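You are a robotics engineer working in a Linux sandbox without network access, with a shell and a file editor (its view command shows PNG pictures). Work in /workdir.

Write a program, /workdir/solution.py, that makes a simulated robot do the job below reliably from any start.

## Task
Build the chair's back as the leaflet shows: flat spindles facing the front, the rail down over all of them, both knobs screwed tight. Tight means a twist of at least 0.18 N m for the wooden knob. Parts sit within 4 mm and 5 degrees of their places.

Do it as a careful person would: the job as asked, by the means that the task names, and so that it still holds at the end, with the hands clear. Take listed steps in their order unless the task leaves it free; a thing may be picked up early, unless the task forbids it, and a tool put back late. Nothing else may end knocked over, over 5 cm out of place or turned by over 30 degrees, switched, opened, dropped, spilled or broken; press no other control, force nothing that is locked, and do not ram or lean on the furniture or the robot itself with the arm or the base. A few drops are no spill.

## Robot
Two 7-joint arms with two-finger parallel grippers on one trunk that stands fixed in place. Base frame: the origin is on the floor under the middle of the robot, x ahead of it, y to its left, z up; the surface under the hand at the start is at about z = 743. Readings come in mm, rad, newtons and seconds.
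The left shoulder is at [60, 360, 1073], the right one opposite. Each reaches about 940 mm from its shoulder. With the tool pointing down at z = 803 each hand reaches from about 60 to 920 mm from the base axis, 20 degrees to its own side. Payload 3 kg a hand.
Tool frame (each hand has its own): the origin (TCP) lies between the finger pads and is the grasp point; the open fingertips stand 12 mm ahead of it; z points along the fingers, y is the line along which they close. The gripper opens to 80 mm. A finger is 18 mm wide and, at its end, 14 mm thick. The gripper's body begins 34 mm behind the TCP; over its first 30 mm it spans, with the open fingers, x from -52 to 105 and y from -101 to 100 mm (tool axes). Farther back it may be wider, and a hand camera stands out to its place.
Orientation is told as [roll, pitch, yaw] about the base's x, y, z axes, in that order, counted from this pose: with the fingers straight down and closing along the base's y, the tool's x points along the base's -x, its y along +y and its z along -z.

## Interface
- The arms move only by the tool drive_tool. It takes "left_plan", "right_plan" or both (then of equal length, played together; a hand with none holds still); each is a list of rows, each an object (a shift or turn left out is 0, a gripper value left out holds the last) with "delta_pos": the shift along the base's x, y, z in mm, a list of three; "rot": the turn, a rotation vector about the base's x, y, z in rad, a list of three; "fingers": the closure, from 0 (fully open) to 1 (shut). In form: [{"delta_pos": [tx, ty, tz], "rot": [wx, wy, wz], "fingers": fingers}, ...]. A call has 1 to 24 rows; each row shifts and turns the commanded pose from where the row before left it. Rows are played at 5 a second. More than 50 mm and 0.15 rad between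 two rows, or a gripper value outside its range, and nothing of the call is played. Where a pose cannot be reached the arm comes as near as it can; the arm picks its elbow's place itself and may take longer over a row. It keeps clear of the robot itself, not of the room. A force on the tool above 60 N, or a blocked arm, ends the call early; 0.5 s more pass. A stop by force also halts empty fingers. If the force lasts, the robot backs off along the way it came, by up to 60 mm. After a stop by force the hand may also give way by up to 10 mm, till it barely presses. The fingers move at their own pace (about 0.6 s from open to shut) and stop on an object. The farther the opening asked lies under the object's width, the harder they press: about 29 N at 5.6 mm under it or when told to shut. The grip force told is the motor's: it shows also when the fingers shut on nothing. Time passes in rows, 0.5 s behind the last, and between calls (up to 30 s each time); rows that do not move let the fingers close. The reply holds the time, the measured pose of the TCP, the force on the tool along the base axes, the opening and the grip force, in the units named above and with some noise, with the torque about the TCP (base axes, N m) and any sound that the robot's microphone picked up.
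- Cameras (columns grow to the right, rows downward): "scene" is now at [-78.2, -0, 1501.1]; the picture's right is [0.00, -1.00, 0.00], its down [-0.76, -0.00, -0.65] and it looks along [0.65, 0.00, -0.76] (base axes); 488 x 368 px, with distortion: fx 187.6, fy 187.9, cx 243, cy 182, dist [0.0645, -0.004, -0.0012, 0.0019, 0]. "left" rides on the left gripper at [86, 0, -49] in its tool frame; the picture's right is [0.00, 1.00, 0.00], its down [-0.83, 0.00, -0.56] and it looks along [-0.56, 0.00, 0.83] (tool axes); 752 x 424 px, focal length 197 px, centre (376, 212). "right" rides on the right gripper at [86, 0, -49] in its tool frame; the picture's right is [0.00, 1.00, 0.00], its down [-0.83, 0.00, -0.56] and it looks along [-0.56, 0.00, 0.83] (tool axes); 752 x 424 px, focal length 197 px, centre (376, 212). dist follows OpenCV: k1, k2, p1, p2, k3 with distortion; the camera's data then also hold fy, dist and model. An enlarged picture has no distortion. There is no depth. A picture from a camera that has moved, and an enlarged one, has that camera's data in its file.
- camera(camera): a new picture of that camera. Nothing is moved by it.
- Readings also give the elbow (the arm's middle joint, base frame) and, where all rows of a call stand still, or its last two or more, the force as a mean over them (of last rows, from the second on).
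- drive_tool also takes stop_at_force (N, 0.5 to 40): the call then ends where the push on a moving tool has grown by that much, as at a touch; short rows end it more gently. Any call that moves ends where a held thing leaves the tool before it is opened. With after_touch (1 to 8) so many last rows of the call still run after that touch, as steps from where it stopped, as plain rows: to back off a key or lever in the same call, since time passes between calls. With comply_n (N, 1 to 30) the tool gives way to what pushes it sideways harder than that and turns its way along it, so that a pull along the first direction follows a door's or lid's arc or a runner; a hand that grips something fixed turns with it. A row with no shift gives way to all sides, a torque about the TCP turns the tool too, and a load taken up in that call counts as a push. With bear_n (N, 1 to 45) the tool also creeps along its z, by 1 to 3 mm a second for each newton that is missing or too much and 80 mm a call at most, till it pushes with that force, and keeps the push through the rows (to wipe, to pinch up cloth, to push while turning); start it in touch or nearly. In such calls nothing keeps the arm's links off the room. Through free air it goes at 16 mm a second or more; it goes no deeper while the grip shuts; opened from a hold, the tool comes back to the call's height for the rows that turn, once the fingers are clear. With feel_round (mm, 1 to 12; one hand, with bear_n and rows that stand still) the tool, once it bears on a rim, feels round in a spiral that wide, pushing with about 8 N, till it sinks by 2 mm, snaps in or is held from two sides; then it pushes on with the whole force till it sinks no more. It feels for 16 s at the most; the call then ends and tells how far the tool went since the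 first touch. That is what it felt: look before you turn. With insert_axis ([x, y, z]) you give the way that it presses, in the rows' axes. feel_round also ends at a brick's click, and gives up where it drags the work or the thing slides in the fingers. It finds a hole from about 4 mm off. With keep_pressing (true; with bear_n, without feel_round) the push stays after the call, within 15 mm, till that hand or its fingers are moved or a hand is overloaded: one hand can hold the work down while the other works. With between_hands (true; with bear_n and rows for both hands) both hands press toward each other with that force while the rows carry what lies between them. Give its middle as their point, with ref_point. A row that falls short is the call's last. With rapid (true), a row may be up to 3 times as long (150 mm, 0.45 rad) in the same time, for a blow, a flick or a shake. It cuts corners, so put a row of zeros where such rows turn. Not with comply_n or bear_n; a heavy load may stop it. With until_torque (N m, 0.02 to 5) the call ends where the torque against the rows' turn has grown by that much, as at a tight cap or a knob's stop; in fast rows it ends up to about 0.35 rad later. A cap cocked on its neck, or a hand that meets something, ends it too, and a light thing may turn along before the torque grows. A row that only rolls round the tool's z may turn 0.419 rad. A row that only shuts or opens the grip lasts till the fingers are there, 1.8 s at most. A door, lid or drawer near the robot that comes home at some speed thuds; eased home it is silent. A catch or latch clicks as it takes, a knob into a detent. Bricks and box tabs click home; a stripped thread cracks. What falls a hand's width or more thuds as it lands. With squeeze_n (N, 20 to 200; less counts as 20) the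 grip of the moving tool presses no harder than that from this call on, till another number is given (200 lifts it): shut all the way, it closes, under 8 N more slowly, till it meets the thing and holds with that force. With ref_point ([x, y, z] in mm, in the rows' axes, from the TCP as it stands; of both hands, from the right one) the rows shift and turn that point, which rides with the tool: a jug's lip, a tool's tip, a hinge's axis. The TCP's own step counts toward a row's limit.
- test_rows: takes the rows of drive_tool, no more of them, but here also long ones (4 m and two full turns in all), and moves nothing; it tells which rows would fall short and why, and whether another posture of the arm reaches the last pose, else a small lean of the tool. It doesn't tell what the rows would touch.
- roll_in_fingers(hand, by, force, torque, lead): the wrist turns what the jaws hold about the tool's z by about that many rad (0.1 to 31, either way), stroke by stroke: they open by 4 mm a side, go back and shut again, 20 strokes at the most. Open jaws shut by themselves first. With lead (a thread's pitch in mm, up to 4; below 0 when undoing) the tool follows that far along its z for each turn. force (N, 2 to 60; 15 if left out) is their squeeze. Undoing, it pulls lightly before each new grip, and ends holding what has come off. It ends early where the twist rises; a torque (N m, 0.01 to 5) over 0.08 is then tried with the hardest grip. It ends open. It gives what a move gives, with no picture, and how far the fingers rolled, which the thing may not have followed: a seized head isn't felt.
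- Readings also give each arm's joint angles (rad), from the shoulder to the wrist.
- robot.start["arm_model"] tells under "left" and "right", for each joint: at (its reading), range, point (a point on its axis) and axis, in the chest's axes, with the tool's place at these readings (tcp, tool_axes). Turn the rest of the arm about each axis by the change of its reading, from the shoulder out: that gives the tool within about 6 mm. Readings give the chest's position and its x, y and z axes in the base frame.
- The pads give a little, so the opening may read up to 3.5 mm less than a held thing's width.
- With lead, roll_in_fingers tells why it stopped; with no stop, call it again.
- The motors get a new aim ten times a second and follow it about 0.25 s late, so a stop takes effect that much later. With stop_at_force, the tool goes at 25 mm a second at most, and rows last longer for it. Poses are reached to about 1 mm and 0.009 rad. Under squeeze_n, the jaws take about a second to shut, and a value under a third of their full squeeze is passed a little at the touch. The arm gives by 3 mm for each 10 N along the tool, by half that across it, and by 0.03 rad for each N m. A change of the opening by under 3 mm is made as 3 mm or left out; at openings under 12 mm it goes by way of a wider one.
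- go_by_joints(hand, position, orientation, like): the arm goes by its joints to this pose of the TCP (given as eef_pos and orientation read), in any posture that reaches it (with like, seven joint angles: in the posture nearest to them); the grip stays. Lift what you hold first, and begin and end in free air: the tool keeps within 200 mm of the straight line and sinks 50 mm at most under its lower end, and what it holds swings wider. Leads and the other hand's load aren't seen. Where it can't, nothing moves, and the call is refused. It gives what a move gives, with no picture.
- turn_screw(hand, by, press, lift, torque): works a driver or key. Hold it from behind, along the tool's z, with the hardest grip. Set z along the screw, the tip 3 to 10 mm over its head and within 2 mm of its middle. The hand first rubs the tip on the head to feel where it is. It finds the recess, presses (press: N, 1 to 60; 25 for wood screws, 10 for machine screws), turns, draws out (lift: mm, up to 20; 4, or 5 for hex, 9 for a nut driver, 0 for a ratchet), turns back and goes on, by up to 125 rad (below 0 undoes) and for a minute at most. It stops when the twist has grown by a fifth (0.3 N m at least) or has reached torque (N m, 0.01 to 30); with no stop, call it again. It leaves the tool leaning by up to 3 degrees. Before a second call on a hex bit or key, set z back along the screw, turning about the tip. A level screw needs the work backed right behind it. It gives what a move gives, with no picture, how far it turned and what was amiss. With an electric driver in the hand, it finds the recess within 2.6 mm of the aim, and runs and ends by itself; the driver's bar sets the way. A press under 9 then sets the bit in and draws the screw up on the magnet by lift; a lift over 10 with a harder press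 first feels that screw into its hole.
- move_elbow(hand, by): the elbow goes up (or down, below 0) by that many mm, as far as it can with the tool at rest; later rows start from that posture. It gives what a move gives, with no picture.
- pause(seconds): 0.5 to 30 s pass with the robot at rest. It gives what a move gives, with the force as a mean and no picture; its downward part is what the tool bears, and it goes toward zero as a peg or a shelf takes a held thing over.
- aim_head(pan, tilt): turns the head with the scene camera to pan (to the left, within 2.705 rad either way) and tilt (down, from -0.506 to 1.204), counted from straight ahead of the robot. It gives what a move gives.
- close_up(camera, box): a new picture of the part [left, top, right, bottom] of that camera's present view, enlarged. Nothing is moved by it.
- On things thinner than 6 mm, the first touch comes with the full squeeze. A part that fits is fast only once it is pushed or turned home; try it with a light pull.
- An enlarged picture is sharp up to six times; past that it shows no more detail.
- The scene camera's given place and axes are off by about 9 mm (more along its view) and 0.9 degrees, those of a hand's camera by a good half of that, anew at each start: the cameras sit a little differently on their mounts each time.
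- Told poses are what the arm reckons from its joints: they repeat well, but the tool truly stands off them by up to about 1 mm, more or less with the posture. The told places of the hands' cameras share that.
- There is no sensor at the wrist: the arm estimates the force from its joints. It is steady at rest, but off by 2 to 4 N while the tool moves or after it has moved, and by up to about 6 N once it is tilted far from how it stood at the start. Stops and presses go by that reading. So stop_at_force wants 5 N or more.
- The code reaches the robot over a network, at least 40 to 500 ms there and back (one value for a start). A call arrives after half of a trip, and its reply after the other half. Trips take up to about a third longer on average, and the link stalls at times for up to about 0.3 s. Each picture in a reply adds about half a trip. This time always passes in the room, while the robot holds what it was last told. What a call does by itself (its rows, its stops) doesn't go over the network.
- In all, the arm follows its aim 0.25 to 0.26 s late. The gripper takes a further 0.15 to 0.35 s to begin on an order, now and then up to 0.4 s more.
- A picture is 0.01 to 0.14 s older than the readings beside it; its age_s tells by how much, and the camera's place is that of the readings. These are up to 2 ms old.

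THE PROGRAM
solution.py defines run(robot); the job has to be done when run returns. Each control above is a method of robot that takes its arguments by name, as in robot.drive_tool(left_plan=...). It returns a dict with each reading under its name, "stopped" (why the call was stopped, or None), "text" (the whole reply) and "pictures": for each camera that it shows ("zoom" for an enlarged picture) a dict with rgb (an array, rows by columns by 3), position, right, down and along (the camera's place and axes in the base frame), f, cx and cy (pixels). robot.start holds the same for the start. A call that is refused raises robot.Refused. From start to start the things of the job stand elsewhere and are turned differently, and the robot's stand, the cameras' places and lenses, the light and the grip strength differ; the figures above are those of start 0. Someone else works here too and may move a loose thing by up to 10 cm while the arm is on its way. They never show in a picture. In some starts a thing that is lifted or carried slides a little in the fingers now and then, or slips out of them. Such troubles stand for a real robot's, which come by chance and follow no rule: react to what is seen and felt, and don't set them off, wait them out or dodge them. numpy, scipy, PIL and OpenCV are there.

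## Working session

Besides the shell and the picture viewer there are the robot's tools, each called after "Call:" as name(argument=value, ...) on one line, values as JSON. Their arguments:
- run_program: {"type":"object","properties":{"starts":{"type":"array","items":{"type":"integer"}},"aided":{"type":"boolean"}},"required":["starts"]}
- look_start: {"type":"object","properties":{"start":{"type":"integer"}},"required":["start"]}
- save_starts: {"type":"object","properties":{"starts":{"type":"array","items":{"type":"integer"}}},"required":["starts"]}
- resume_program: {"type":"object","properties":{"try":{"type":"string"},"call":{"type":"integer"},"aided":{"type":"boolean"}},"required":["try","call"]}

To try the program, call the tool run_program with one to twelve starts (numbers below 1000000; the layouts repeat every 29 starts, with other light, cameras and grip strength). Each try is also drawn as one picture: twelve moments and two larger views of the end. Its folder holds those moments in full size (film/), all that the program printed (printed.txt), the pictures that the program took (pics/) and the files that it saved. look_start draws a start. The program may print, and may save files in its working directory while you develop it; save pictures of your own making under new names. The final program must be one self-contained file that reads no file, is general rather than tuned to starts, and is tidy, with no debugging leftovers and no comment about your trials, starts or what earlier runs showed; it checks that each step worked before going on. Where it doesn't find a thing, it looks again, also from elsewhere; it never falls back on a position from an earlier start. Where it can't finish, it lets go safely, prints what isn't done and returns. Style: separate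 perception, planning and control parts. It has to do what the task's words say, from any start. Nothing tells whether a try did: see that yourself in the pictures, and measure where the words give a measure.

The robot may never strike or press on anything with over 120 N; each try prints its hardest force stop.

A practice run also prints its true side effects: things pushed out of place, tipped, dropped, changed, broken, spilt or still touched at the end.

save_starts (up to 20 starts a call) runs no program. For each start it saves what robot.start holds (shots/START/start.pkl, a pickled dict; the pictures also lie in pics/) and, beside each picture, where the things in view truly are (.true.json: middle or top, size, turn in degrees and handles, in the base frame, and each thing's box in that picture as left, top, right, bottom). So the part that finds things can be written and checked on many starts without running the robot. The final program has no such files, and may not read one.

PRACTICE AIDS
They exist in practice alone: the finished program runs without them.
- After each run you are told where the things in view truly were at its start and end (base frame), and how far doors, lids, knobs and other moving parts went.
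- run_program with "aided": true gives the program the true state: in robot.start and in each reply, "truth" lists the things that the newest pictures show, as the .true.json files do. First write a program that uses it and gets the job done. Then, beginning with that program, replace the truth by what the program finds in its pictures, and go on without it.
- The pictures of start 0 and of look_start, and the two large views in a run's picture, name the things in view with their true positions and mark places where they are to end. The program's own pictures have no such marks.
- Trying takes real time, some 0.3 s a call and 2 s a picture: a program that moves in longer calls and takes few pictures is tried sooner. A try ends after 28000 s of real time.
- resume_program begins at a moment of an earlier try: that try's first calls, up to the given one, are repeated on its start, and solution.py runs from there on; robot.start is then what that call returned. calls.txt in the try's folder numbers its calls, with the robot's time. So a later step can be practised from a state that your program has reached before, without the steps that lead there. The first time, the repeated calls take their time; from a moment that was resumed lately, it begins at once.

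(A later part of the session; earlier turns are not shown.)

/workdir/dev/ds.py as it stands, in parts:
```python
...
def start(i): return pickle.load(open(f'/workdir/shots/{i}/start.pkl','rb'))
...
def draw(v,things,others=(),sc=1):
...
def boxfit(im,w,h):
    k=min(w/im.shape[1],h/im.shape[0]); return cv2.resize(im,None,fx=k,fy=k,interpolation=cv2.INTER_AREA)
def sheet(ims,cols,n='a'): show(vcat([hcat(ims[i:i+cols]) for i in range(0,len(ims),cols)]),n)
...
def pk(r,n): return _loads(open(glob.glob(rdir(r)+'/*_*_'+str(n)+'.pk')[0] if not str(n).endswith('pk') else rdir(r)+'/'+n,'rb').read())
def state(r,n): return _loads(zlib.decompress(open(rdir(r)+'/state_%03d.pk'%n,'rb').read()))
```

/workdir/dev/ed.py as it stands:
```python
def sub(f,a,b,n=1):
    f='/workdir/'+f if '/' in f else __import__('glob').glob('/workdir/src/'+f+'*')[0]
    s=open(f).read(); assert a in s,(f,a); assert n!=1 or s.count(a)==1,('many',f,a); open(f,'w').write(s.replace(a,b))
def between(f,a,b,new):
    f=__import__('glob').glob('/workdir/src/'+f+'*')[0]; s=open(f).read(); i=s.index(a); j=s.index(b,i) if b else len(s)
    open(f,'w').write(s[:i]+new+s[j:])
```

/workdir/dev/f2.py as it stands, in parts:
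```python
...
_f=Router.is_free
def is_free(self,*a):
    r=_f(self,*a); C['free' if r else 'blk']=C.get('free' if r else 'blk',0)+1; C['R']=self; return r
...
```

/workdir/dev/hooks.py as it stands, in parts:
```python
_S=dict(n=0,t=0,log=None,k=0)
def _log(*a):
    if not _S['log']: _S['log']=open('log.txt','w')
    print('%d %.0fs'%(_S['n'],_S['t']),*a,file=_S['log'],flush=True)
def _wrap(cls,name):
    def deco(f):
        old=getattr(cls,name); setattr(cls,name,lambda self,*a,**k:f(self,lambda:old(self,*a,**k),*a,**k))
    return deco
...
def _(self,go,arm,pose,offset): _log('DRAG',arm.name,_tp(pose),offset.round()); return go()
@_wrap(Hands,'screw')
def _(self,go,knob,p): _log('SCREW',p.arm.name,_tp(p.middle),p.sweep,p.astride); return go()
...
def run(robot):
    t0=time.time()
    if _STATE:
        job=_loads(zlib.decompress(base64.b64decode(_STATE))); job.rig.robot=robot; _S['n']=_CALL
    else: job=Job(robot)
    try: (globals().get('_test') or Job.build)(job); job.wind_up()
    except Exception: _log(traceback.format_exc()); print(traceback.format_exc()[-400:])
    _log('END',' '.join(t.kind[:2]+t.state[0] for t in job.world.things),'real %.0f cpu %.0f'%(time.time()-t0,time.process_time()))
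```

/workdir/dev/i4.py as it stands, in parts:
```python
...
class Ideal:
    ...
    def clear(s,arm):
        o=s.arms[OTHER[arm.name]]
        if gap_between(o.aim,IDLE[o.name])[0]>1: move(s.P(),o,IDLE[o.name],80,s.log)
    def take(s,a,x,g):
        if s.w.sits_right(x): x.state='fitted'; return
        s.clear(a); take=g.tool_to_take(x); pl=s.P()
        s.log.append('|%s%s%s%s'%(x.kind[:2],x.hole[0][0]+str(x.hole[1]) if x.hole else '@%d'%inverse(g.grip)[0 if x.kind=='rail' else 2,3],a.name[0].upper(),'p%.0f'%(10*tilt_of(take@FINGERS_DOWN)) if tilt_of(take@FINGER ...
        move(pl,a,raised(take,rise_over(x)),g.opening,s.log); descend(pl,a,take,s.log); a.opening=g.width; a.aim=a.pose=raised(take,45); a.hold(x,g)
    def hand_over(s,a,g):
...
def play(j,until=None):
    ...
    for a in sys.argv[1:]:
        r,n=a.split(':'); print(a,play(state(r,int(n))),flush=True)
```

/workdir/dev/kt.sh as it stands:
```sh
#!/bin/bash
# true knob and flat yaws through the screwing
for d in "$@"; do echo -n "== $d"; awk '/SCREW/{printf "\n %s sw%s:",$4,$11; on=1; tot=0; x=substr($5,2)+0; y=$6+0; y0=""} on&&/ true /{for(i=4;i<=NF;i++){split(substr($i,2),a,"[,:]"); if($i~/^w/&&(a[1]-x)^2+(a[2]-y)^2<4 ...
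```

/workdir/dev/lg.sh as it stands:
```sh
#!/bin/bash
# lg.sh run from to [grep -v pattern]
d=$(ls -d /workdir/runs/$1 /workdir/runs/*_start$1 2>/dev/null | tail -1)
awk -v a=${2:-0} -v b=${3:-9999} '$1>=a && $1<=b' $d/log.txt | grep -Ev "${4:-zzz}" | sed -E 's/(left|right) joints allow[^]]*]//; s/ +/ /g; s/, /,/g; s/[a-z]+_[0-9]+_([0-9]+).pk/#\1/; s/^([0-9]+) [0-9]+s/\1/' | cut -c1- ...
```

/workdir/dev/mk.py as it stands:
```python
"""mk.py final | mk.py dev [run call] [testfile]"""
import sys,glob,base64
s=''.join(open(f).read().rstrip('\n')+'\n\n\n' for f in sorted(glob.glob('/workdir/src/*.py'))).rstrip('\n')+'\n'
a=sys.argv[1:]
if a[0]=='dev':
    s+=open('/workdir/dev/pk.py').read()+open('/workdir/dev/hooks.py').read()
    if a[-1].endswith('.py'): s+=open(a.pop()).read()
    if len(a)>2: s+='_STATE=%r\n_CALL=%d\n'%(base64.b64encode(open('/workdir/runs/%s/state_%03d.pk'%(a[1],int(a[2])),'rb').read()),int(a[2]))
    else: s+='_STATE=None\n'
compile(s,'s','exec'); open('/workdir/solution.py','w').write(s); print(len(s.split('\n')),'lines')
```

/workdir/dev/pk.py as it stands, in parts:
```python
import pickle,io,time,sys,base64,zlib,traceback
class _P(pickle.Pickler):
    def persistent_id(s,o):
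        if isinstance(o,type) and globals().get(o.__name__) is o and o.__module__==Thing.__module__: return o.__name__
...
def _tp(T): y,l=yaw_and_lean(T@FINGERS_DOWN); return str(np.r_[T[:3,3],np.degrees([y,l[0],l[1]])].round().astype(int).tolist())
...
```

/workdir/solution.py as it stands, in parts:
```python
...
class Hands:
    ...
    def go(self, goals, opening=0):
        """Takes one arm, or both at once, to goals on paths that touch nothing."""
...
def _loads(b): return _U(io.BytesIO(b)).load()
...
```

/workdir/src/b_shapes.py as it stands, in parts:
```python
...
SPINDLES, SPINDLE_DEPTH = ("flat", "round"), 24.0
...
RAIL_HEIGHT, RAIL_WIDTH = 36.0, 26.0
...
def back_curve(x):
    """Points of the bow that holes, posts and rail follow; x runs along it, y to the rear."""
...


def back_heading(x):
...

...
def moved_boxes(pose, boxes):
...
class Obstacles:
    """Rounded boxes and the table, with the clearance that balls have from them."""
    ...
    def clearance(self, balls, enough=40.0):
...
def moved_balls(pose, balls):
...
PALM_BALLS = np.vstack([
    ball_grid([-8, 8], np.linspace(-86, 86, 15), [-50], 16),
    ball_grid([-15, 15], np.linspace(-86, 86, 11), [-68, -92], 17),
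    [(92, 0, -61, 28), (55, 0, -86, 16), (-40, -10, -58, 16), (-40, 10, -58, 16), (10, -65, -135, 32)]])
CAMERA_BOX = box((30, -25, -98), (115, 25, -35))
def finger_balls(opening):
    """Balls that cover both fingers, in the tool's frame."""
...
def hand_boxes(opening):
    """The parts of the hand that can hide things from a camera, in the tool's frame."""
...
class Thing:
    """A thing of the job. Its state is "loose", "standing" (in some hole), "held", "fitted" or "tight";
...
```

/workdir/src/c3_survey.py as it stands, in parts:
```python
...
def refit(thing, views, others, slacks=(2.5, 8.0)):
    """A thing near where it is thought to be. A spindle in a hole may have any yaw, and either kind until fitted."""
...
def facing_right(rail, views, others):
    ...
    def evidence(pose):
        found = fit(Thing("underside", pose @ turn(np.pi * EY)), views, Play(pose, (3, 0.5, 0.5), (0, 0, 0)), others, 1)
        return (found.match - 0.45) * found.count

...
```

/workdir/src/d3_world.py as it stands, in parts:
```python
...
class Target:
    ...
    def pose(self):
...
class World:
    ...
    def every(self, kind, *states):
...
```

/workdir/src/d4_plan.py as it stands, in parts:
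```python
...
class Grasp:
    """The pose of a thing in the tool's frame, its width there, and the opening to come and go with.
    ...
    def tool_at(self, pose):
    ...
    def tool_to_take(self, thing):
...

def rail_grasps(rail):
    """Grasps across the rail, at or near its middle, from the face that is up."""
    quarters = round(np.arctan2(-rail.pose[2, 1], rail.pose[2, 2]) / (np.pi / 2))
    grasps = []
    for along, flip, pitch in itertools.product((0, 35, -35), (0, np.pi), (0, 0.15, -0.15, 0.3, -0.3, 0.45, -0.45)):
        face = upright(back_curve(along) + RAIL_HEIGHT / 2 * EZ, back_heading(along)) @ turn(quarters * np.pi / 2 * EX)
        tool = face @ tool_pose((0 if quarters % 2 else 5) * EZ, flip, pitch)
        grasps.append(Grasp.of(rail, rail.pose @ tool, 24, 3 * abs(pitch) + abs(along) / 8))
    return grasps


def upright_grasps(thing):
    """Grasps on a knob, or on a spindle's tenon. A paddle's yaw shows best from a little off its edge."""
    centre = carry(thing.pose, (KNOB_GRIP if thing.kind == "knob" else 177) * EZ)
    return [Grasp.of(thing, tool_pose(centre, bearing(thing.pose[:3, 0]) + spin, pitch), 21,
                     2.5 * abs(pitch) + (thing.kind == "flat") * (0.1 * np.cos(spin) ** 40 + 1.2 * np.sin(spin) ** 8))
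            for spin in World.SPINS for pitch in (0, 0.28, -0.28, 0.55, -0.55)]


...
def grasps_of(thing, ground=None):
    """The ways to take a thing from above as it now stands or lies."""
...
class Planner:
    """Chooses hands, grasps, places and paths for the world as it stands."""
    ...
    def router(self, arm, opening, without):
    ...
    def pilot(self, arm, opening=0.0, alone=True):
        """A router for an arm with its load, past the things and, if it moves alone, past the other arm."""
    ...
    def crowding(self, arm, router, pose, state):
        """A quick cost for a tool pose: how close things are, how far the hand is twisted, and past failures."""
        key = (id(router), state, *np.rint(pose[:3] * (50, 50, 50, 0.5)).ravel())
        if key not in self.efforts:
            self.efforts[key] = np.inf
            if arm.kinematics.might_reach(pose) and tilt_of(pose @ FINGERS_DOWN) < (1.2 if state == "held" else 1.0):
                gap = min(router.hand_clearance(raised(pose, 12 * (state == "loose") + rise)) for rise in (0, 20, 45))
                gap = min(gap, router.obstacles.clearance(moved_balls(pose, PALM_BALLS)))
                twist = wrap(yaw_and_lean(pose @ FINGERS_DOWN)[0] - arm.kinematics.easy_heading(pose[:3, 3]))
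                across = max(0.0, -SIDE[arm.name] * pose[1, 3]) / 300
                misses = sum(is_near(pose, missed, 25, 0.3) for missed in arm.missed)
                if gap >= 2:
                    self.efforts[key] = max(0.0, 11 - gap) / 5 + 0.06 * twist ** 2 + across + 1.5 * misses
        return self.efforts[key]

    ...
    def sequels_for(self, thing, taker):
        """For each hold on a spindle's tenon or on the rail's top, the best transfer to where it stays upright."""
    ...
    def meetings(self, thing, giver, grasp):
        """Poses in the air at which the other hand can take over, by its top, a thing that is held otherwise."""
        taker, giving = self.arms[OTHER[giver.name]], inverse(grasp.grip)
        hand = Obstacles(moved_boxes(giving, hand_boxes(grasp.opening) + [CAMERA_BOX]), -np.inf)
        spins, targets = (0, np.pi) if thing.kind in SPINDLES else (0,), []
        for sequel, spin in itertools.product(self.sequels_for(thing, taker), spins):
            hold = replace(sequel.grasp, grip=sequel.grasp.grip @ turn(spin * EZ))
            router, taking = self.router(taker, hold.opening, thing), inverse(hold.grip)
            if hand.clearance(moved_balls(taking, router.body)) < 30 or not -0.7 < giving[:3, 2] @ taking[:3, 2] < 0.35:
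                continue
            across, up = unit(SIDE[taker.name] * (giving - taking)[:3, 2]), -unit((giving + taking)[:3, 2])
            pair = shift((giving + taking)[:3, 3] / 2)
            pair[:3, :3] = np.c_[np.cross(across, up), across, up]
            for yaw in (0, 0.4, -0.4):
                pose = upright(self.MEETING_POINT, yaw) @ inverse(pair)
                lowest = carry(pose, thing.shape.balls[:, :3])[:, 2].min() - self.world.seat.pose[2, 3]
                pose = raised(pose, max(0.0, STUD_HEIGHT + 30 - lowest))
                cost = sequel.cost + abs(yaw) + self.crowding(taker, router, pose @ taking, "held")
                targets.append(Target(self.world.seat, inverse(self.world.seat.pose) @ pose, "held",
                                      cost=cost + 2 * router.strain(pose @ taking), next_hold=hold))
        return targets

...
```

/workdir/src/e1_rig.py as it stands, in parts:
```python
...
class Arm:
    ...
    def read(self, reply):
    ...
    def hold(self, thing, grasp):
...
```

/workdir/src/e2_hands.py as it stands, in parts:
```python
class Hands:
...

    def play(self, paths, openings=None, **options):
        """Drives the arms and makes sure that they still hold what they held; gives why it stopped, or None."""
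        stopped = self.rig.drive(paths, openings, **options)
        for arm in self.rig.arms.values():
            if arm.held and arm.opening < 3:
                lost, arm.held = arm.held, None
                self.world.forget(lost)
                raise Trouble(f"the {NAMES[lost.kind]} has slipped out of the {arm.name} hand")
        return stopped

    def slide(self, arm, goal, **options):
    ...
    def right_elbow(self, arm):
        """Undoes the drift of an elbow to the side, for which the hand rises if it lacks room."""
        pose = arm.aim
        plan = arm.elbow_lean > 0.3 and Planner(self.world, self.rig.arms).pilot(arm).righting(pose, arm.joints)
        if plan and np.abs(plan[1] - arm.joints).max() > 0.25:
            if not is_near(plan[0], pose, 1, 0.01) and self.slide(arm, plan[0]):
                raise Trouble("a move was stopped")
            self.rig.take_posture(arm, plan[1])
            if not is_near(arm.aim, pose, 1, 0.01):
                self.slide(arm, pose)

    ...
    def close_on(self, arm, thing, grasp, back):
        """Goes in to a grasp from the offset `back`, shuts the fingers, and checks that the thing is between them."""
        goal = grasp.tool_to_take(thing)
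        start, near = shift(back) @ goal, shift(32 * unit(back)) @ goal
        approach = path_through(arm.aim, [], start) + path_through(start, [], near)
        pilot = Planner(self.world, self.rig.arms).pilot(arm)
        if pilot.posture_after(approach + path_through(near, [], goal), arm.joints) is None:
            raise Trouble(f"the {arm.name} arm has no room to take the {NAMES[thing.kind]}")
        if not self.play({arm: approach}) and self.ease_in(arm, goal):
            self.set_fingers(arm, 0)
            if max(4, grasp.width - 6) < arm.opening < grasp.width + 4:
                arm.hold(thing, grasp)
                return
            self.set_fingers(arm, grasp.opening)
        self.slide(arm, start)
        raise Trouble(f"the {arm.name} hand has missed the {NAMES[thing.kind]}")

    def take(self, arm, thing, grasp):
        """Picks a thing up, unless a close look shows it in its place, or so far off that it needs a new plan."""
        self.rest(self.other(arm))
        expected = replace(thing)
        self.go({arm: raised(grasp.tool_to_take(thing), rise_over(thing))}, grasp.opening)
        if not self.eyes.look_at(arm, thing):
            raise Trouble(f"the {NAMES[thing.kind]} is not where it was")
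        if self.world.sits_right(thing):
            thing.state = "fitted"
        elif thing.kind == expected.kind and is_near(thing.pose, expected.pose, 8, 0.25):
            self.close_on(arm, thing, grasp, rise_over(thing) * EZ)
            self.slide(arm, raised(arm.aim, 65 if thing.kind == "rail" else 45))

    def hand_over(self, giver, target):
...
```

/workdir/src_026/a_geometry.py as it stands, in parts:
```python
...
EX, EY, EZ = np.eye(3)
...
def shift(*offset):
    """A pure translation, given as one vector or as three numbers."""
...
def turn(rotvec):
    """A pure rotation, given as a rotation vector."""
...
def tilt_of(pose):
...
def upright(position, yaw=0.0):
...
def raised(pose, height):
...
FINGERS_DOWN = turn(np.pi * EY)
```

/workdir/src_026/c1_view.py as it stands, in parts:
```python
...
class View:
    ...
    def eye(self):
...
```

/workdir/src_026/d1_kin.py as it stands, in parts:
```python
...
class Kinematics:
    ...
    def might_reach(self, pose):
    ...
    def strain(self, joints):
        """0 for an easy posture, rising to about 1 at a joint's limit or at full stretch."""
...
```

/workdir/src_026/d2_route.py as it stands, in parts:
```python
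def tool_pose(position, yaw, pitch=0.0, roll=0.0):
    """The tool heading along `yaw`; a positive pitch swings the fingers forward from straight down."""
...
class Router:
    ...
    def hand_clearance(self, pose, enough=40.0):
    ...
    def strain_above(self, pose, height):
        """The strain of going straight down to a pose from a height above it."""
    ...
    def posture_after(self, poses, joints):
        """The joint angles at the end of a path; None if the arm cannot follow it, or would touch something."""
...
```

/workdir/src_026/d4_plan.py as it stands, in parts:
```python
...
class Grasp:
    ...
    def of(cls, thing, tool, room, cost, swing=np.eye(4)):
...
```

```bash
cd /workdir && sed -i 's/found.match - 0.45) \* found.count/found.match - 0.4) * found.count/' src/c3_survey.py && python3 - <<'EOF'
exec(open('/workdir/dev/ed.py').read())
sub('dev/i4.py',"r,n=a.split(':'); print(a,play(state(r,int(n))),flush=True)","""r,n,*f=a.split(':'); j=state(r,int(n))
        for x in j.world.every('rail')*len(f): x.pose=x.pose@shift(36*EZ)@turn(np.pi*EY)
        print(a,play(j),flush=True)""")
EOF
export OMP_NUM_THREADS=1 OPENBLAS_NUM_THREADS=1
V=1 timeout 570 python3 dev/i4.py 025_start13:244:f 025_start20:222:f > /tmp/a.txt 2>&1 &
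V=1 timeout 570 python3 dev/i4.py 025_start21:231:f 026_start18:559 > /tmp/b.txt 2>&1; wait; cat /tmp/a.txt /tmp/b.txt
```

```text
025_start13:244:f FAIL the top rail 35s 
025_start20:222:f FAIL the top rail 34s 
025_start21:231:f FAIL the top rail 33s 
026_start18:559 OK 175s DRAG (-0.9^0>-0.3) |ros6R fs0 |fls5R sb6 |ro@57Rp2 
   ('right', True, {'fol': 3, 'blk': 504}, '[ 551 -198  839   77    0   -9    0]', '[ 480  -35 1062   90    0  -66    0]', '[ 0.37  0.31 -0.05  2.38  0.38  0.4  -1.37]', '[-1.52 40.  ]')
 NOROUTE (-0.4^0>-0.4) h 
 meet [ 480  -90 1086   90    0  -66    0][ 480   35 1158  -90    0  -66    0][-1.  0. -0.]
 sb1p6 (-0.9^0>-0.3) |flb6R fs5 |rob1Rp3 fs6p3 |ra@0L fs0 |kn@18L fs0 |kn@18Lp5 fs1p5
```

```bash
cd /workdir && cat > /tmp/e.py <<'EOF'
exec(open('/workdir/dev/ed.py').read())
sub('e2','''    def play(self, paths''','''    def pilot(self, arm):
        return Planner(self.world, self.rig.arms).pilot(arm)

    def play(self, paths''')
sub('e2','''Planner(self.world, self.rig.arms).pilot(arm).righting''','''self.pilot(arm).righting''')
sub('e2','''        pilot = Planner(self.world, self.rig.arms).pilot(arm)
        if pilot.posture_after(''','''        if self.pilot(arm).posture_after(''')
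sub('e2','''            self.slide(arm, raised(arm.aim, 65 if thing.kind == "rail" else 45))
''','''            self.slide(arm, self.pilot(arm).lifted_clear(arm.aim, 65 if thing.kind == "rail" else 45))
''')
sub('d2','''    def is_free(self''','''    def lifted_clear(self, pose, least):
        """A pose at least so far above the given one, and higher if it takes that to get the load clear."""
        poses = [raised(pose, rise) for rise in (least, 120, 200)]
        return next((one for one in poses if self.hand_clearance(one) > 2), poses[0])

    def is_free(self''')
sub('d4','''            if arm.kinematics.might_reach(pose) and tilt_of(pose @ FINGERS_DOWN) < (1.2 if state == "held" else 1.0):
''','''            tilt = tilt_of(pose @ FINGERS_DOWN)
            if arm.kinematics.might_reach(pose) and tilt < (1.2 if state == "held" else 1.0):
''')
sub('d4','''                    self.efforts[key] = max(0.0, 11 - gap) / 5 + 0.06 * twist ** 2 + across + 1.5 * misses
''','''                    awkward = 0.06 * twist ** 2 + across + 2 * (tilt > 1.0)
                    self.efforts[key] = max(0.0, 11 - gap) / 5 + awkward + 1.5 * misses
''')
sub('dev/i4.py','a.aim=a.pose=raised(take,45); a.hold(x,g)','a.aim=a.pose=take; a.hold(x,g); a.aim=a.pose=pl.pilot(a).lifted_clear(take,45); a.hold(x,g)')
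EOF
python3 /tmp/e.py; cat > /tmp/t.py <<'EOF'
exec(open('/workdir/dev/ds.py').read())
from collections import Counter
r,n=sys.argv[1:3]
j=state(r,int(n)); w=j.world; x=w.every('rail')[0]; x.pose=x.pose@shift(36*EZ)@turn(np.pi*EY); p=Planner(w,j.arms)
G=grasps_of(x); print(len(G),[len(p.sequels_for(x,a)) for a in j.arms.values()])
for a in j.arms.values():
  for g in G:
    T=g.tool_to_take(x); ro=p.router(a,g.opening,x); c=p.crowding(a,ro,T,'loose')+ro.strain_above(T,170)
    if c<np.inf:
        M=p.meetings(x,a,g); F=[m for m in M if m.cost<np.inf]
        if M: print(a.name,_tp(T),round(c,1),len(M),len(F),Counter((p.crowding(a,ro,g.tool_at(m.pose),'held')<99,ro.strain(g.tool_at(m.pose))<99) for m in F))
print(_tp(G[0].tool_to_take(x)))
EOF
python3 /tmp/t.py 025_start20 222 > /tmp/a.txt 2>&1 & python3 /tmp/t.py 025_start13 244 | sed 's/np\.//g' | head -20; wait; sed 's/np\.//g' /tmp/a.txt | head -20
```

```text
30 [30, 30]
[447, 90, 788, -95, 0, 0]
18 [30, 30]
[468, 229, 752, -31, 0, -1]
```

```bash
cd /workdir && cat > /tmp/t.py <<'EOF'
exec(open('/workdir/dev/ds.py').read())
H=grasps_of(Thing('rail',np.eye(4)))
d=lambda g:'%d/%.1f/%+d'%(inverse(g.grip)[0,3],inverse(g.grip)[0,2],np.sign(inverse(g.grip)[0,0]))
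for q in (1,2,3):
    G=grasps_of(Thing('rail',turn(q*np.pi/2*EX))); R=[]
    for g in G:
        giving=inverse(g.grip); hand = Obstacles(moved_boxes(giving, hand_boxes(g.opening) + [CAMERA_BOX]), -np.inf)
        for h in H:
            taking=inverse(h.grip); R.append((round(hand.clearance(moved_balls(taking,np.vstack([PALM_BALLS,finger_balls(h.opening)])))),round(giving[:3,2]@taking[:3,2],2),d(g),d(h)))
    print(q,len(G),*[str(r).replace('np.float64','') for r in sorted([r for r in R if r[1]>-.75],reverse=True)[:14:2]],sep='\n ')
print([d(h) for h in H])
EOF
python3 /tmp/t.py
```

```text
1
 36
 (18, (-0.07), '35/-0.4/+1', '-34/0.1/-1')
 (17, (-0.05), '35/-0.2/+1', '-34/0.1/-1')
 (15, (-0.09), '35/-0.5/-1', '-34/0.1/-1')
 (12, (-0.03), '34/-0.1/+1', '-34/0.1/-1')
 (12, (-0.07), '35/-0.4/-1', '-34/0.1/-1')
 (10, (-0.26), '35/-0.5/-1', '-35/0.4/+1')
 (8, (0.0), '35/-0.4/-1', '-34/0.0/-1')
2
 30
 (29, (-0.73), '35/0.3/+1', '-35/0.4/+1')
 (28, (-0.73), '35/-0.4/-1', '-35/-0.3/-1')
 (22, (-0.62), '35/0.4/+1', '-35/0.4/+1')
 (21, (-0.73), '35/0.4/+1', '-35/0.3/+1')
 (19, (-0.73), '35/-0.3/-1', '-35/-0.4/-1')
 (18, (-0.62), '35/-0.4/-1', '-35/-0.4/-1')
 (10, (-0.73), '35/0.3/+1', '0/0.4/+1')
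3
 18
 (11, (0.08), '35/0.1/+1', '-35/0.4/+1')
 (8, (0.05), '35/0.1/+1', '-35/0.3/+1')
 (7, (0.14), '34/0.2/+1', '-35/0.4/+1')
 (2, (0.03), '35/0.1/+1', '-34/0.1/-1')
 (2, (-0.05), '35/-0.2/-1', '-35/0.4/+1')
 (1, (-0.02), '35/-0.2/-1', '-34/0.1/-1')
 (1, (-0.04), '35/-0.2/-1', '-35/0.3/+1')
['0/0.0/-1', '0/0.1/-1', '0/-0.1/-1', '0/-0.3/-1', '0/-0.4/-1', '0/-0.0/+1', '0/-0.1/+1', '0/0.1/+1', '0/0.3/+1', '0/0.4/+1', '34/0.0/-1', '35/0.1/-1', '35/-0.1/-1', '35/-0.3/-1', '35/-0.4/-1', '34/-0.0/+1', '34/-0.1/+1', '35/0.1/+1', '35/0.3/+1', '35/0.4/+1', '-34/0.0/-1', '-34/0.1/-1', '-35/-0.1/-1', '-35/-0.3/-1', '-35/-0.4/-1', '-35/-0.0/+1', '-35/-0.1/+1', '-35/0.1/+1', '-35/0.3/+1', '-35/0.4/+1']
```

```bash
cd /workdir && cat > /tmp/e.py <<'EOF'
exec(open('/workdir/dev/ed.py').read())
between('d4','def rail_grasps','def upright_grasps','''def rail_grasps(rail):
    """Grasps across the rail near its middle, from the face that is up; from a side, with room for the other hand."""
    quarters = round(np.arctan2(-rail.pose[2, 1], rail.pose[2, 2]) / (np.pi / 2))
    aside, outward = (55, 0) if quarters % 2 else (35, 5)
    grasps = []
    for along, flip, pitch in itertools.product((0, aside, -aside), (0, np.pi), 0.15 * np.arange(-3, 4)):
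        face = upright(back_curve(along) + RAIL_HEIGHT / 2 * EZ, back_heading(along)) @ turn(quarters * np.pi / 2 * EX)
        tool = face @ tool_pose(outward * EZ, flip, pitch)
        grasps.append(Grasp.of(rail, rail.pose @ tool, 24, 3 * abs(pitch) + abs(along) / 8))
    return grasps


''')
sub('d4','''        spins, targets = (0, np.pi) if thing.kind in SPINDLES else (0,), []
''','''        spins, gap = ((0, np.pi), 30) if thing.kind in SPINDLES else ((0,), 17)
        targets = []
''')
sub('d4','''            if hand.clearance(moved_balls(taking, router.body)) < 30 or not -0.7 < giving[:3, 2] @ taking[:3, 2] < 0.35:
''','''            facing = giving[:3, 2] @ taking[:3, 2]
            if hand.clearance(moved_balls(taking, router.body)) < gap or not -0.75 < facing < 0.35:
''')
sub('d4','(1.2 if state == "held" else 1.0)','(1.22 if state == "held" else 1.0)')
EOF
python3 /tmp/e.py; export OMP_NUM_THREADS=1 OPENBLAS_NUM_THREADS=1
V=1 timeout 570 python3 dev/i4.py 025_start13:244:f 025_start20:222:f > /tmp/a.txt 2>&1 &
V=1 timeout 570 python3 dev/i4.py 025_start21:231:f > /tmp/b.txt 2>&1; wait; cat /tmp/a.txt /tmp/b.txt
```

```text
025_start13:244:f OK 35s |ra@-35Lp4 (1.1^0>0.0) (-1.2^0>-0.1) h 
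 meet [ 481   63 1239  -94    5  -68    0][ 479   -8 1149   83    8  -68    0][-0.02 -0.07 -1.  ]
 fs0p3 |kn@18L fs0 |kn@18Rp3 fs1p3
025_start20:222:f OK 42s |ra@-54Lp1 h 
 meet [ 524   45 1143 -172   44   -6    0][ 436   -3 1120  -13   43   10    0][-0.98 -0.01  0.2 ]
 fs0p2 |kn@18L fs1 |kn@18Lp3 fs0p3
025_start21:231:f OK 39s |ra@-55Lp2 h 
 meet [ 524   45 1143 -172   44   -6    0][ 436   -3 1120  -13   43   10    0][-0.98 -0.01  0.2 ]
 fs0p2 |kn@18L fs1 |kn@18Lp5 fs0p5
```

```bash
cd /workdir && cat > /tmp/e.py <<'EOF'
exec(open('/workdir/dev/ed.py').read())
s=open('/workdir/dev/mk.py').read(); i=s.index("    if len(a)>2"); j=s.index("    else: s+=")
open('/workdir/dev/mk.py','w').write(s[:i]+'''    if len(a)>1: s+='_STATE=%r\\n'%[(int(n),base64.b64encode(open('/workdir/runs/%s/state_%03d.pk'%(r,int(n)),'rb').read())) for r,n in (x.split(':') for x in a[1:])]
'''+s[j:])
sub('dev/hooks.py',"""job=_loads(zlib.decompress(base64.b64decode(_STATE))); job.rig.robot=robot; _S['n']=_CALL""","""_S['n'],job=min(((n,_loads(zlib.decompress(base64.b64decode(b)))) for n,b in _STATE),key=lambda x:sum(np.abs(a.joints-robot.start.get(h+'_joint angles',a.joints)).sum() for h,a in x[1].arms.items())); job.rig.robot=robot; _log('RESUME',list(robot.start)[:4])""")
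sub('dev/hooks.py',"@_wrap(Hands,'screw')","""@_wrap(Planner,'clearing')
def _(self,go,thing):
    r=go()
    if r: _log('CLEAR',thing.kind,*[h[0][0]+str(h[1]) for h in r])
    return r
@_wrap(Hands,'screw')""")
EOF
python3 /tmp/e.py; for r in 025_start20 025_start13 025_start21; do ls runs/$r/state_* | sed 's/.*state_//; s/.pk//' | awk '$1>170&&$1<260' | tr '\n' ' '; echo; done; python3 dev/mk.py dev 025_start20:188 025_start13:206 025_start19:565 026_start27:387 025_start16:420; ls -la solution.py; sed -n '565p;566p' runs/025_start19/calls.txt | cut -c1-100
```

```text
171 174 177 184 188 211 216 219 222 245 250 253 256 
171 180 183 186 192 202 206 229 234 238 244 254 
171 181 185 207 212 215 222 231 254 259 
2596 lines
-rw-r--r-- 1 agent agent 377757 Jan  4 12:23 solution.py
565 1057.5 s close_up
566 1061.5 s drive_tool
```

Call:
resume_program(try="025_start20", call=188)

```text
start 20: the program ran to its end; ended at 865 s after 303 calls; force stops 0; side effects: none; picture: runs/027_start20/film.png
truly, at the start (base frame, mm): chair seat middle [482.0, -108.0, 855.0], turned -5.0 degrees; round spindle middle [310.0, -423.0, 843.0], turned -90.0 degrees; flat spindle middle [502.0, -422.0, 843.0], turned -114.0 degrees; round spindle middle [358.0, -422.0, 843.0], turned -90.0 degrees; flat spindle middle [550.0, -421.0, 843.0], turned -90.0 degrees; round spindle middle [406.0, -422.0, 843.0], turned -90.0 degrees; flat spindle middle [598.0, -421.0, 843.0], turned -66.0 degrees; round spindle middle [454.0, -422.0, 843.0], turned -90.0 degrees; top rail middle [475.0, 211.0, 757.0], turned -2.0 degrees; wooden knob middle [383.0, 301.0, 753.0], turned -71.0 degrees; wooden knob middle [594.0, 304.0, 753.0], turned -110.0 degrees; spindle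 block middle [454.0, -422.0, 756.0], turned 0.0 degrees; leaflet middle [824.0, 297.0, 871.0], turned -100.0 degrees
truly, at the end (base frame, mm): chair seat middle [481.0, -108.0, 855.0], turned -6.0 degrees; round spindle middle [452.0, 44.0, 843.0], turned -81.0 degrees; flat spindle middle [496.0, 42.0, 843.0], turned -5.0 degrees; round spindle middle [540.0, 35.0, 843.0], turned -81.0 degrees; flat spindle middle [407.0, 40.0, 843.0], turned -5.0 degrees; round spindle middle [362.0, 32.0, 843.0], turned -81.0 degrees; flat spindle middle [583.0, 23.0, 843.0], turned -7.0 degrees; round spindle middle [625.0, 6.0, 843.0], turned -21.0 degrees; top rail middle [493.0, 15.0, 942.0], turned -6.0 degrees; wooden knob middle [315.0, 18.0, 974.0], turned -103.0 degrees; wooden knob middle [669.0, -17.0, 974.0], turned -139.0 degrees
The chair's back is built.
```

Call:
resume_program(try="025_start19", call=565)

```text
start 19: the program ran to its end; ended at 1560 s after 234 calls; force stops 0; side effects: none; picture: runs/028_start19/film.png
truly, at the start (base frame, mm): chair seat middle [754.0, -23.0, 865.0], turned 176.0 degrees; round spindle middle [368.0, -252.0, 852.0], turned -98.0 degrees; flat spindle middle [558.0, -279.0, 852.0], turned -122.0 degrees; round spindle middle [415.0, -259.0, 852.0], turned -98.0 degrees; flat spindle middle [605.0, -286.0, 852.0], turned -98.0 degrees; round spindle middle [463.0, -266.0, 852.0], turned -98.0 degrees; flat spindle middle [653.0, -293.0, 852.0], turned -74.0 degrees; round spindle middle [510.0, -273.0, 852.0], turned -98.0 degrees; top rail middle [572.0, 253.0, 766.0], turned -4.0 degrees; wooden knob middle [529.0, 431.0, 762.0], turned 100.0 degrees; wooden knob middle [653.0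, 374.0, 762.0], turned -82.0 degrees; spindle block middle [510.0, -273.0, 765.0], turned -8.0 degrees; leaflet middle [931.0, 383.0, 881.0], turned -96.0 degrees
truly, at the end (base frame, mm): chair seat middle [723.0, -41.0, 865.0], turned 165.0 degrees; round spindle middle [817.0, -199.0, 852.0], turned -48.0 degrees; flat spindle middle [771.0, -200.0, 852.0], turned 165.0 degrees; round spindle middle [727.0, -195.0, 852.0], turned -119.0 degrees; flat spindle middle [601.0, -153.0, 852.0], turned -17.0 degrees; round spindle middle [562.0, -129.0, 852.0], turned -136.0 degrees; flat spindle middle [684.0, -186.0, 852.0], turned -16.0 degrees; round spindle middle [642.0, -172.0, 852.0], turned -120.0 degrees; top rail middle [691.0, -160.0, 951.0], turned 165.0 degrees; wooden knob middle [523.0, -100.0, 983.0], turned 43.0 degrees; wooden knob middle [866.0, -193.0, 983.0], turned -21.0 degrees
The chair's back is built.
```

Call:
resume_program(try="026_start27", call=387)

```text
start 27: the program ran to its end; ended at 2119 s after 588 calls; force stops 0; side effects: none; picture: runs/029_start27/film.png
truly, at the start (base frame, mm): chair seat middle [606.0, -138.0, 858.0], turned 179.0 degrees; round spindle middle [384.0, -395.0, 846.0], turned -96.0 degrees; flat spindle middle [575.0, -415.0, 846.0], turned -120.0 degrees; round spindle middle [432.0, -400.0, 846.0], turned -96.0 degrees; flat spindle middle [623.0, -420.0, 846.0], turned -96.0 degrees; round spindle middle [480.0, -405.0, 846.0], turned -96.0 degrees; flat spindle middle [670.0, -425.0, 846.0], turned -72.0 degrees; round spindle middle [527.0, -410.0, 846.0], turned -96.0 degrees; top rail middle [533.0, 174.0, 760.0], turned -2.0 degrees; wooden knob middle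 [416.0, 284.0, 756.0], turned 78.0 degrees; wooden knob middle [617.0, 293.0, 756.0], turned 57.0 degrees; spindle block middle [527.0, -410.0, 759.0], turned -6.0 degrees
truly, at the end (base frame, mm): chair seat middle [613.0, -116.0, 858.0], turned 175.0 degrees; round spindle middle [470.0, -231.0, 846.0], turned -107.0 degrees; flat spindle middle [599.0, -266.0, 846.0], turned 176.0 degrees; round spindle middle [732.0, -255.0, 846.0], turned -62.0 degrees; flat spindle middle [687.0, -264.0, 846.0], turned 175.0 degrees; round spindle middle [555.0, -259.0, 846.0], turned -137.0 degrees; flat spindle middle [512.0, -248.0, 846.0], turned 175.0 degrees; round spindle middle [643.0, -267.0, 846.0], turned -110.0 degrees; top rail middle [601.0, -239.0, 945.0], turned 175.0 degrees; wooden knob middle [425.0, -208.0, 977.0], turned 35.0 degrees; wooden knob middle [780.0, -241.0, 977.0], turned -91.0 degrees
Looking again: the right hand has missed the round spindle.
Looking again: the round spindle has slipped out of the right hand.
The chair's back is built.
```

```bash
cd /workdir; dev/lg.sh 029_start27 0 9999 'true|J |locate|follow|\. |twist|inhand|resync|lower|->|stud|se\[' | cut -c1-110 | head -60; echo; dev/lg.sh 028_start19 0 9999 'true|J |follow|\. |twist|resync|se\[' | cut -c1-110 | head -24; dev/kt.sh 028_start19 2>/dev/null | head; grep twist runs/028_start19/log.txt | awk '{printf "%s ",$4}'
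```

```text
387 RESUME ['stopped','text','clock','left_eef_pos']
410 stock None missing [] sel bll flf1 flf3 rof4 rof6 knl knl ral flf5 rof2 rol #1 4cpu
410 CLEAR round s2 s3 s4 s5 b1 b2 b3
410 TAKE right round fitted seat 2 [646,-287,930,134,0,0] at 177 w 9.1
419 PUT right round fitted 0 [735,-266,931,164,0,0] 930.9
428 TAKE right round fitted seat 4 [561,-285,931,44,0,0] at 177 w 9.1
435 PUT right round standing 0 [669,-424,930,39,0,0] 929.7
445 TAKE right flat fitted seat 3 [604,-288,931,28,0,0] at 177 w 9.0
452 PUT right flat standing 5 [430,-402,929,24,0,0] 929.1
461 TAKE right flat fitted seat 5 [517,-278,931,28,0,0] at 177 w 9.0
468 PUT right flat standing 4 [479,-405,928,24,0,0] 927.8
477 CLEAR round s1 s2 s3 s4 s5 b2 b3
477 CLEAR round s3 s4 s5 s6 b1 b2 b3
477 CLEAR round s1 s2 s3 s4 b1 b2 b3
477 TAKE right round loose None None [589,-352,756,-24,0,9] at 145 w 10.1
484 TROUBLE the right hand has missed the round spindle
507 stock None missing [] sel bll flf1 fls5 ros0 rof6 knl knl ral fls4 rof0 rol #22 4cpu
507 CLEAR round s1 s2 s3 s4 s5 b2 b3
507 CLEAR round s3 s4 s5 s6 b1 b2 b3
507 CLEAR round s1 s2 s3 s4 b1 b2 b3
541 stock None missing [] sel bll flf1 fls5 ros0 rof6 knl knl ral fls4 rof0 rol #24 4cpu
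541 TAKE right round loose None None [561,-340,757,-24,0,18] at 115 w 11.2
551 PUT right round loose None [524,-76,791,25,0,18] 791.4
552 go failed right [524,-76,823,25,0,18] at [562,-342,958,-23,0,18] [-0.02,0.16,0.01,2.13,0.13,1.14,0.34]
552 TROUBLE the round spindle has slipped out of the right hand
575 stock None missing [] sel bll flf1 fls5 ros0 rof6 knl knl ral fls4 rof0 rol #26 5cpu
575 TAKE right flat standing block 4 [480,-405,930,21,0,0] at 177 w 9.0
584 PUT right flat fitted 5 [512,-246,931,25,0,0] 930.7
593 TAKE right flat standing block 5 [432,-401,929,22,0,0] at 177 w 9.0
600 PUT right flat fitted 3 [599,-265,930,25,0,0] 930.3
609 TAKE right round standing block 0 [670,-428,928,38,0,0] at 177 w 9.1
616 PUT right round fitted 2 [643,-267,930,25,0,0] 930.2
625 CLEAR round s3 s4 b2 b3 b4 b5
625 TAKE right flat fitted seat 3 [598,-268,931,26,0,0] at 177 w 9.0
632 PUT right flat standing 0 [669,-428,928,23,0,0] 927.9
641 TAKE right round loose None None [564,-343,756,157,0,9] at 58 w 18.4
649 PUT right round loose None [488,-55,791,115,0,9] 791.0
659 TAKE right flat standing block 0 [670,-428,928,22,0,0] at 177 w 9.0
667 PUT right flat fitted 3 [599,-267,931,25,0,0] 930.8
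676 TAKE left round loose seat None [498,-51,789,-67,0,0] at 58 w 18.4
687 HANDOVER left [480,44,1070,-90,0,-47] [480,-44,1150,90,0,-47]
700 PUT right round fitted 4 [556,-259,931,40,0,0] 930.7
710 TAKE right flat standing seat 3 [597,-266,931,26,0,0] at 177 w 9.0
713 TAKE right flat standing seat 5 [511,-249,931,25,0,0] at 177 w 9.0
716 TAKE right flat standing seat 1 [687,-263,931,10,0,0] at 177 w 9.0
719 TAKE right rail loose None None [533,202,767,178,0,0] at 23 w 26.0
727 PUT right rail fitted 0 [599,-266,951,-5,0,0] 950.8
764 stock None missing [] sel bll flf1 flf3 rof2 rof6 knl knl raf0 flf5 rof0 rof4 #67 4cpu
764 TAKE left knob loose None None [416,285,762,-75,0,0] at 18 w 30.0
774 PUT left knob fitted 1 [426,-208,989,-95,0,0] 988.9
784 SCREW right [427,-207,989,68,0,0] 1.9 1.440357304307065
867 stock None missing [] sel bll flf1 flf3 rof2 rof6 knt1 knl raf0 flf5 rof0 rof4 #74 3cpu
867 TAKE right knob loose None None [617,293,762,-135,0,32] at 19 w 30.0
878 PUT right knob fitted 0 [780,-239,989,100,0,32] 988.8
888 SCREW right [781,-241,989,54,0,0] 1.9 -0.6039851811789614
971 stock None missing [] sel bll flf1 flf3 rof2 rof6 knt1 knt0 raf0 flf5 rof0 rof4 #81 3cpu
975 END sel bll flf flf rof rof knt knt raf flf rof rof real 2012 cpu 338

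565 RESUME ['stopped','text','clock','left_eef_pos']
588 locate block True 0.91/1837 [0.1,-0.1,-0.3,0.0,0.0,-0.0] OV
588 locate knob True 0.84/725 [-0.1,-0.3,0.2,-0.0,-0.1,0.0] OV
588 stock None missing [] sel bll flf3 flf5 flf1 rof4 rof6 rof2 rof0 raf0 knl knt1 #1 4cpu
588 TAKE left knob loose None None [626,248,766,75,0,44] at 18 w 30.0
594 locate knob True 0.68/120 [0.0,0.8,0.4,-0.0,0.2,-0.0] #2
598 PUT left knob loose None [620,-159,988,-120,0,-52] 988.1
605 inhand knob True 0.78/111 [-0.5,2.5,-1.7,1.1,-0.0,-0.0] 1 #3
607 lower knob True [0.9,-0.1,-1.6,-0.2,-0.0,-0.0]
611 locate knob True 0.81/123 [1.1,-0.5,-0.4,0.0,0.0,-0.0] #4
611 -> loose [619.1,-163.0,969.3,-30.1,0.0]
611 TAKE right knob loose seat None [619,-163,988,60,0,-32] at 18 w 30.0
616 locate knob True 0.89/144 [-0.0,-2.1,0.9,0.0,0.0,0.0] #5
620 PUT right knob fitted 0 [867,-193,995,45,0,-32] 994.7
623 stud True 0.85/100 [0.6,0.9,-0.1,0.0,0.0,0.0] #6
623 inhand knob True 0.76/96 [-0.1,2.7,0.7,4.7,0.1,-0.0] 1 #7
626 stud True 0.89/99 [-0.4,-1.0,-0.0,0.0,0.0,-0.0] #8
626 inhand knob True 0.79/100 [-0.3,-2.3,-0.7,-5.1,-0.0,-0.0] 1 #9
629 stud True 0.84/99 [0.6,1.3,-0.2,0.0,0.0,-0.0] #10
629 inhand knob True 0.69/96 [0.9,1.1,-1.1,0.6,-0.3,0.0] 1 #11
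632 lower knob True [0.5,2.6,-1.5,0.0,-0.1,-0.0]
636 locate knob True 0.88/133 [-0.0,0.5,-0.1,0.0,0.0,0.0] #12
636 -> fitted [866.2,-193.6,975.8,-45.1,0.0]
636 SCREW right [866,-194,994,12,0,-17] 0.8 None
== 028_start19
 right sw0.8: from 0 from 0 from 0 from 0 from 0 from 0 from 0 from 0 from 0 from 0 from 0 S0.00@0 from 0 from 0 from 0 from 0 from 0 from 0 from 0 from 0 from 0 from 0 from 0 from 0 from 0 from 0 from 0 from 0 from 0 from 0 from 0 from 0 L-0.02@0 from 0 L-0.08@0 from 0 from 0 S-0.16@0 from 0 0.37@0 from 0 from 0 0.11@0 from 0 from 0 0.49@0 from 0 from 0 from 0 from 0
1.60/0.00 1.60/0.03 1.60/0.17 1.60/0.07 1.60/-0.03 1.60/-0.02 1.04/0.00 0.16/-0.01 0.16/0.19 0.30/-0.24 0.54/0.05 0.54/0.00 0.54/0.15 1.60/-0.07 1.60/0.08 1.60/-0.06 1.60/-0.08 1.60/-0.15 1.60/-0.10 1.60/-0.09 1.60/0.03 1.60/0.13 1.60/-0.11 1.60/-0.02 1.60/0.01 1.60/0.12 1.60/-0.02 1.60/-0.08 1.07/-0.16 0.14/0.37 0.14/0.11 0.32/0.49 
```

```bash
cd /workdir && dev/lg.sh 027_start20 0 262 'true|J |follow|twist|resync|se\[|flat|locate (b|k)' | cut -c1-130 | head -40
```

```text
188 RESUME ['stopped','text','clock','left_eef_pos']
211 stock None missing [] sel bll rof2 rof4 rof0 rof6 flf3 flf1 flf5 knl knl ral #1 18cpu
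222 TAKE left rail loose None None [421,258,754,-31,0,7] at 18 w 36.0
225 locate rail True 0.91/273 [-1.2,0.3,0.5,0.3,-0.1,-0.4] #5
227 . stop l[420,258,754,-31,0,6] z754.0 o59.5 F[-1,0,0] T0.22 
228 . l[420,258,754,-31,0,6] z753.7 o36.0 F[-1,0,0] T0.23 
229 HANDOVER left [524,3,1100,-172,44,-6] [436,-3,1120,-13,43,10]
233 inhand rail True 0.82/201 [2.4,0.2,0.1,-0.4,-0.1,0.8] 2 #6
237 inhand rail True 0.84/179 [3.0,0.2,-0.1,0.7,0.1,-0.3] 2 #7
239 . stop r[431,-3,1121,-13,43,9] z1121.0 o49.9 F[0,-1,-1] T0.04 
240 . r[431,-3,1121,-13,43,9] z1121.1 o26.4 F[0,-2,0] T0.43 
241 . l[524,3,1100,-172,44,-7] z1100.4 o69.1 F[1,-1,-2] T0.21 
242 PUT right rail fitted 0 [530,37,947,169,0,-9] 947.5
249 inhand rail True 0.78/460 [-4.9,0.8,0.8,0.5,-0.4,0.1] 3 #8
254 inhand rail True 0.76/463 [0.1,-0.0,-0.1,0.3,-0.0,0.0] 3 #9
256 . stop r[535,36,947,169,1,-9] z946.8 o26.0 F[-2,-4,7] T0.1 
256 lower rail True [-0.1,0.3,0.2,0.3,-0.1,0.1]
257 . r[535,36,946,169,1,-9] z945.8 o50.2 F[0,-2,0] T0.07 
260 locate rail True 0.80/119 [-3.5,0.3,-0.4,0.0,0.0,1.0] #10
260 -> fitted [491.9,42.4,924.1,-4.4,0.0]
```

```bash
cd /workdir && dev/lg.sh 029_start27 477 485 'true|J |follow|CLEAR|se\[' | cut -c1-150; dev/lg.sh 029_start27 507 518 'true|J |follow|CLEAR|se\[|locate|stock' | cut -c1-150;  dev/lg.sh 029_start27 542 552 'true|J |follow|CLEAR|se\[' | cut -c1-150; cat > /tmp/t.py <<'EOF'
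exec(open('/workdir/dev/ds.py').read())
ims=[]
for k in (21,25):
    t,views,w=pk('029_start27',k); f=refit(t,views,[x for x in w.things if x is not t]); ims.append(boxfit(draw(views[0],[f.thing],[x for x in w.things if x is not t]),500,380))
sheet(ims,2)
EOF
python3 /tmp/t.py
```

```text
477 locate block True 0.84/193 [0.4,0.2,-0.3,0.0,0.0,-0.0] #19
477 locate flat True 0.89/90 [-0.1,0.1,0.4,-0.1,0.4,-1.9] #20
477 -> standing [479.1,-404.8,750.8,-7.8,0.4]
477 TAKE right round loose None None [589,-352,756,-24,0,9] at 145 w 10.1
480 locate round True 0.94/217 [-0.5,-0.1,0.6,-0.0,-0.1,0.0] #21
482 . stop r[590,-352,761,-23,0,9] z760.8 o22.3 F[3,1,2] T-0.02 stopped in row 3 (right hand): the force on the tool changed by as much as was asked; 
483 . stop r[590,-353,760,-24,0,9] z760.5 o22.1 F[2,4,8] T-0.07 
484 resync r [0.1,-2.2,4.9,-0.5,0.4,0.1]
484 TROUBLE the right hand has missed the round spindle
507 DRAG right [425,-244,952,90,0,0] [ 1. 43. 0.]
513 . stop r[426,-245,951,90,0,0] z951.0 o39.8 F[2,-1,2] T0.07 
514 . r[426,-245,951,90,0,0] z950.9 o11.0 F[2,1,1] T-0.17 
515 . stop r[425,-235,950,90,0,0] z949.5 o11.0 F[2,5,0] T-0.26 stopped in row 1 (right hand): the force on the tool changed by as much as was asked; t
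516 . stop r[426,-205,949,90,0,0] z948.6 o11.0 F[-3,-4,0] T-0.38 
517 . r[426,-205,949,90,0,0] z948.6 o40.0 F[2,0,0] T-0.23 
518 resync r [-1.1,-1.2,-3.5,0.1,-0.5,-0.1]
547 locate round True 0.92/204 [-0.8,-0.2,0.7,-0.0,-0.1,0.0] #25
549 . stop r[562,-342,756,-23,0,18] z756.2 o23.5 F[1,0,1] T-0.29 
550 . r[562,-342,756,-23,0,18] z756.2 o9.4 F[0,0,3] T-0.29 
551 PUT right round loose None [524,-76,791,25,0,18] 791.4
552 . r[562,-342,958,-23,0,18] z957.9 o0.0 F[3,0,-1] T-0.23 heard: thud stopped in row 4 (right hand): the held thing left the tool; the commanded pos
552 go failed right [524,-76,823,25,0,18] at [562,-342,958,-23,0,18] [-0.02,0.16,0.01,2.13,0.13,1.14,0.34]
552 TROUBLE the round spindle has slipped out of the right hand
```

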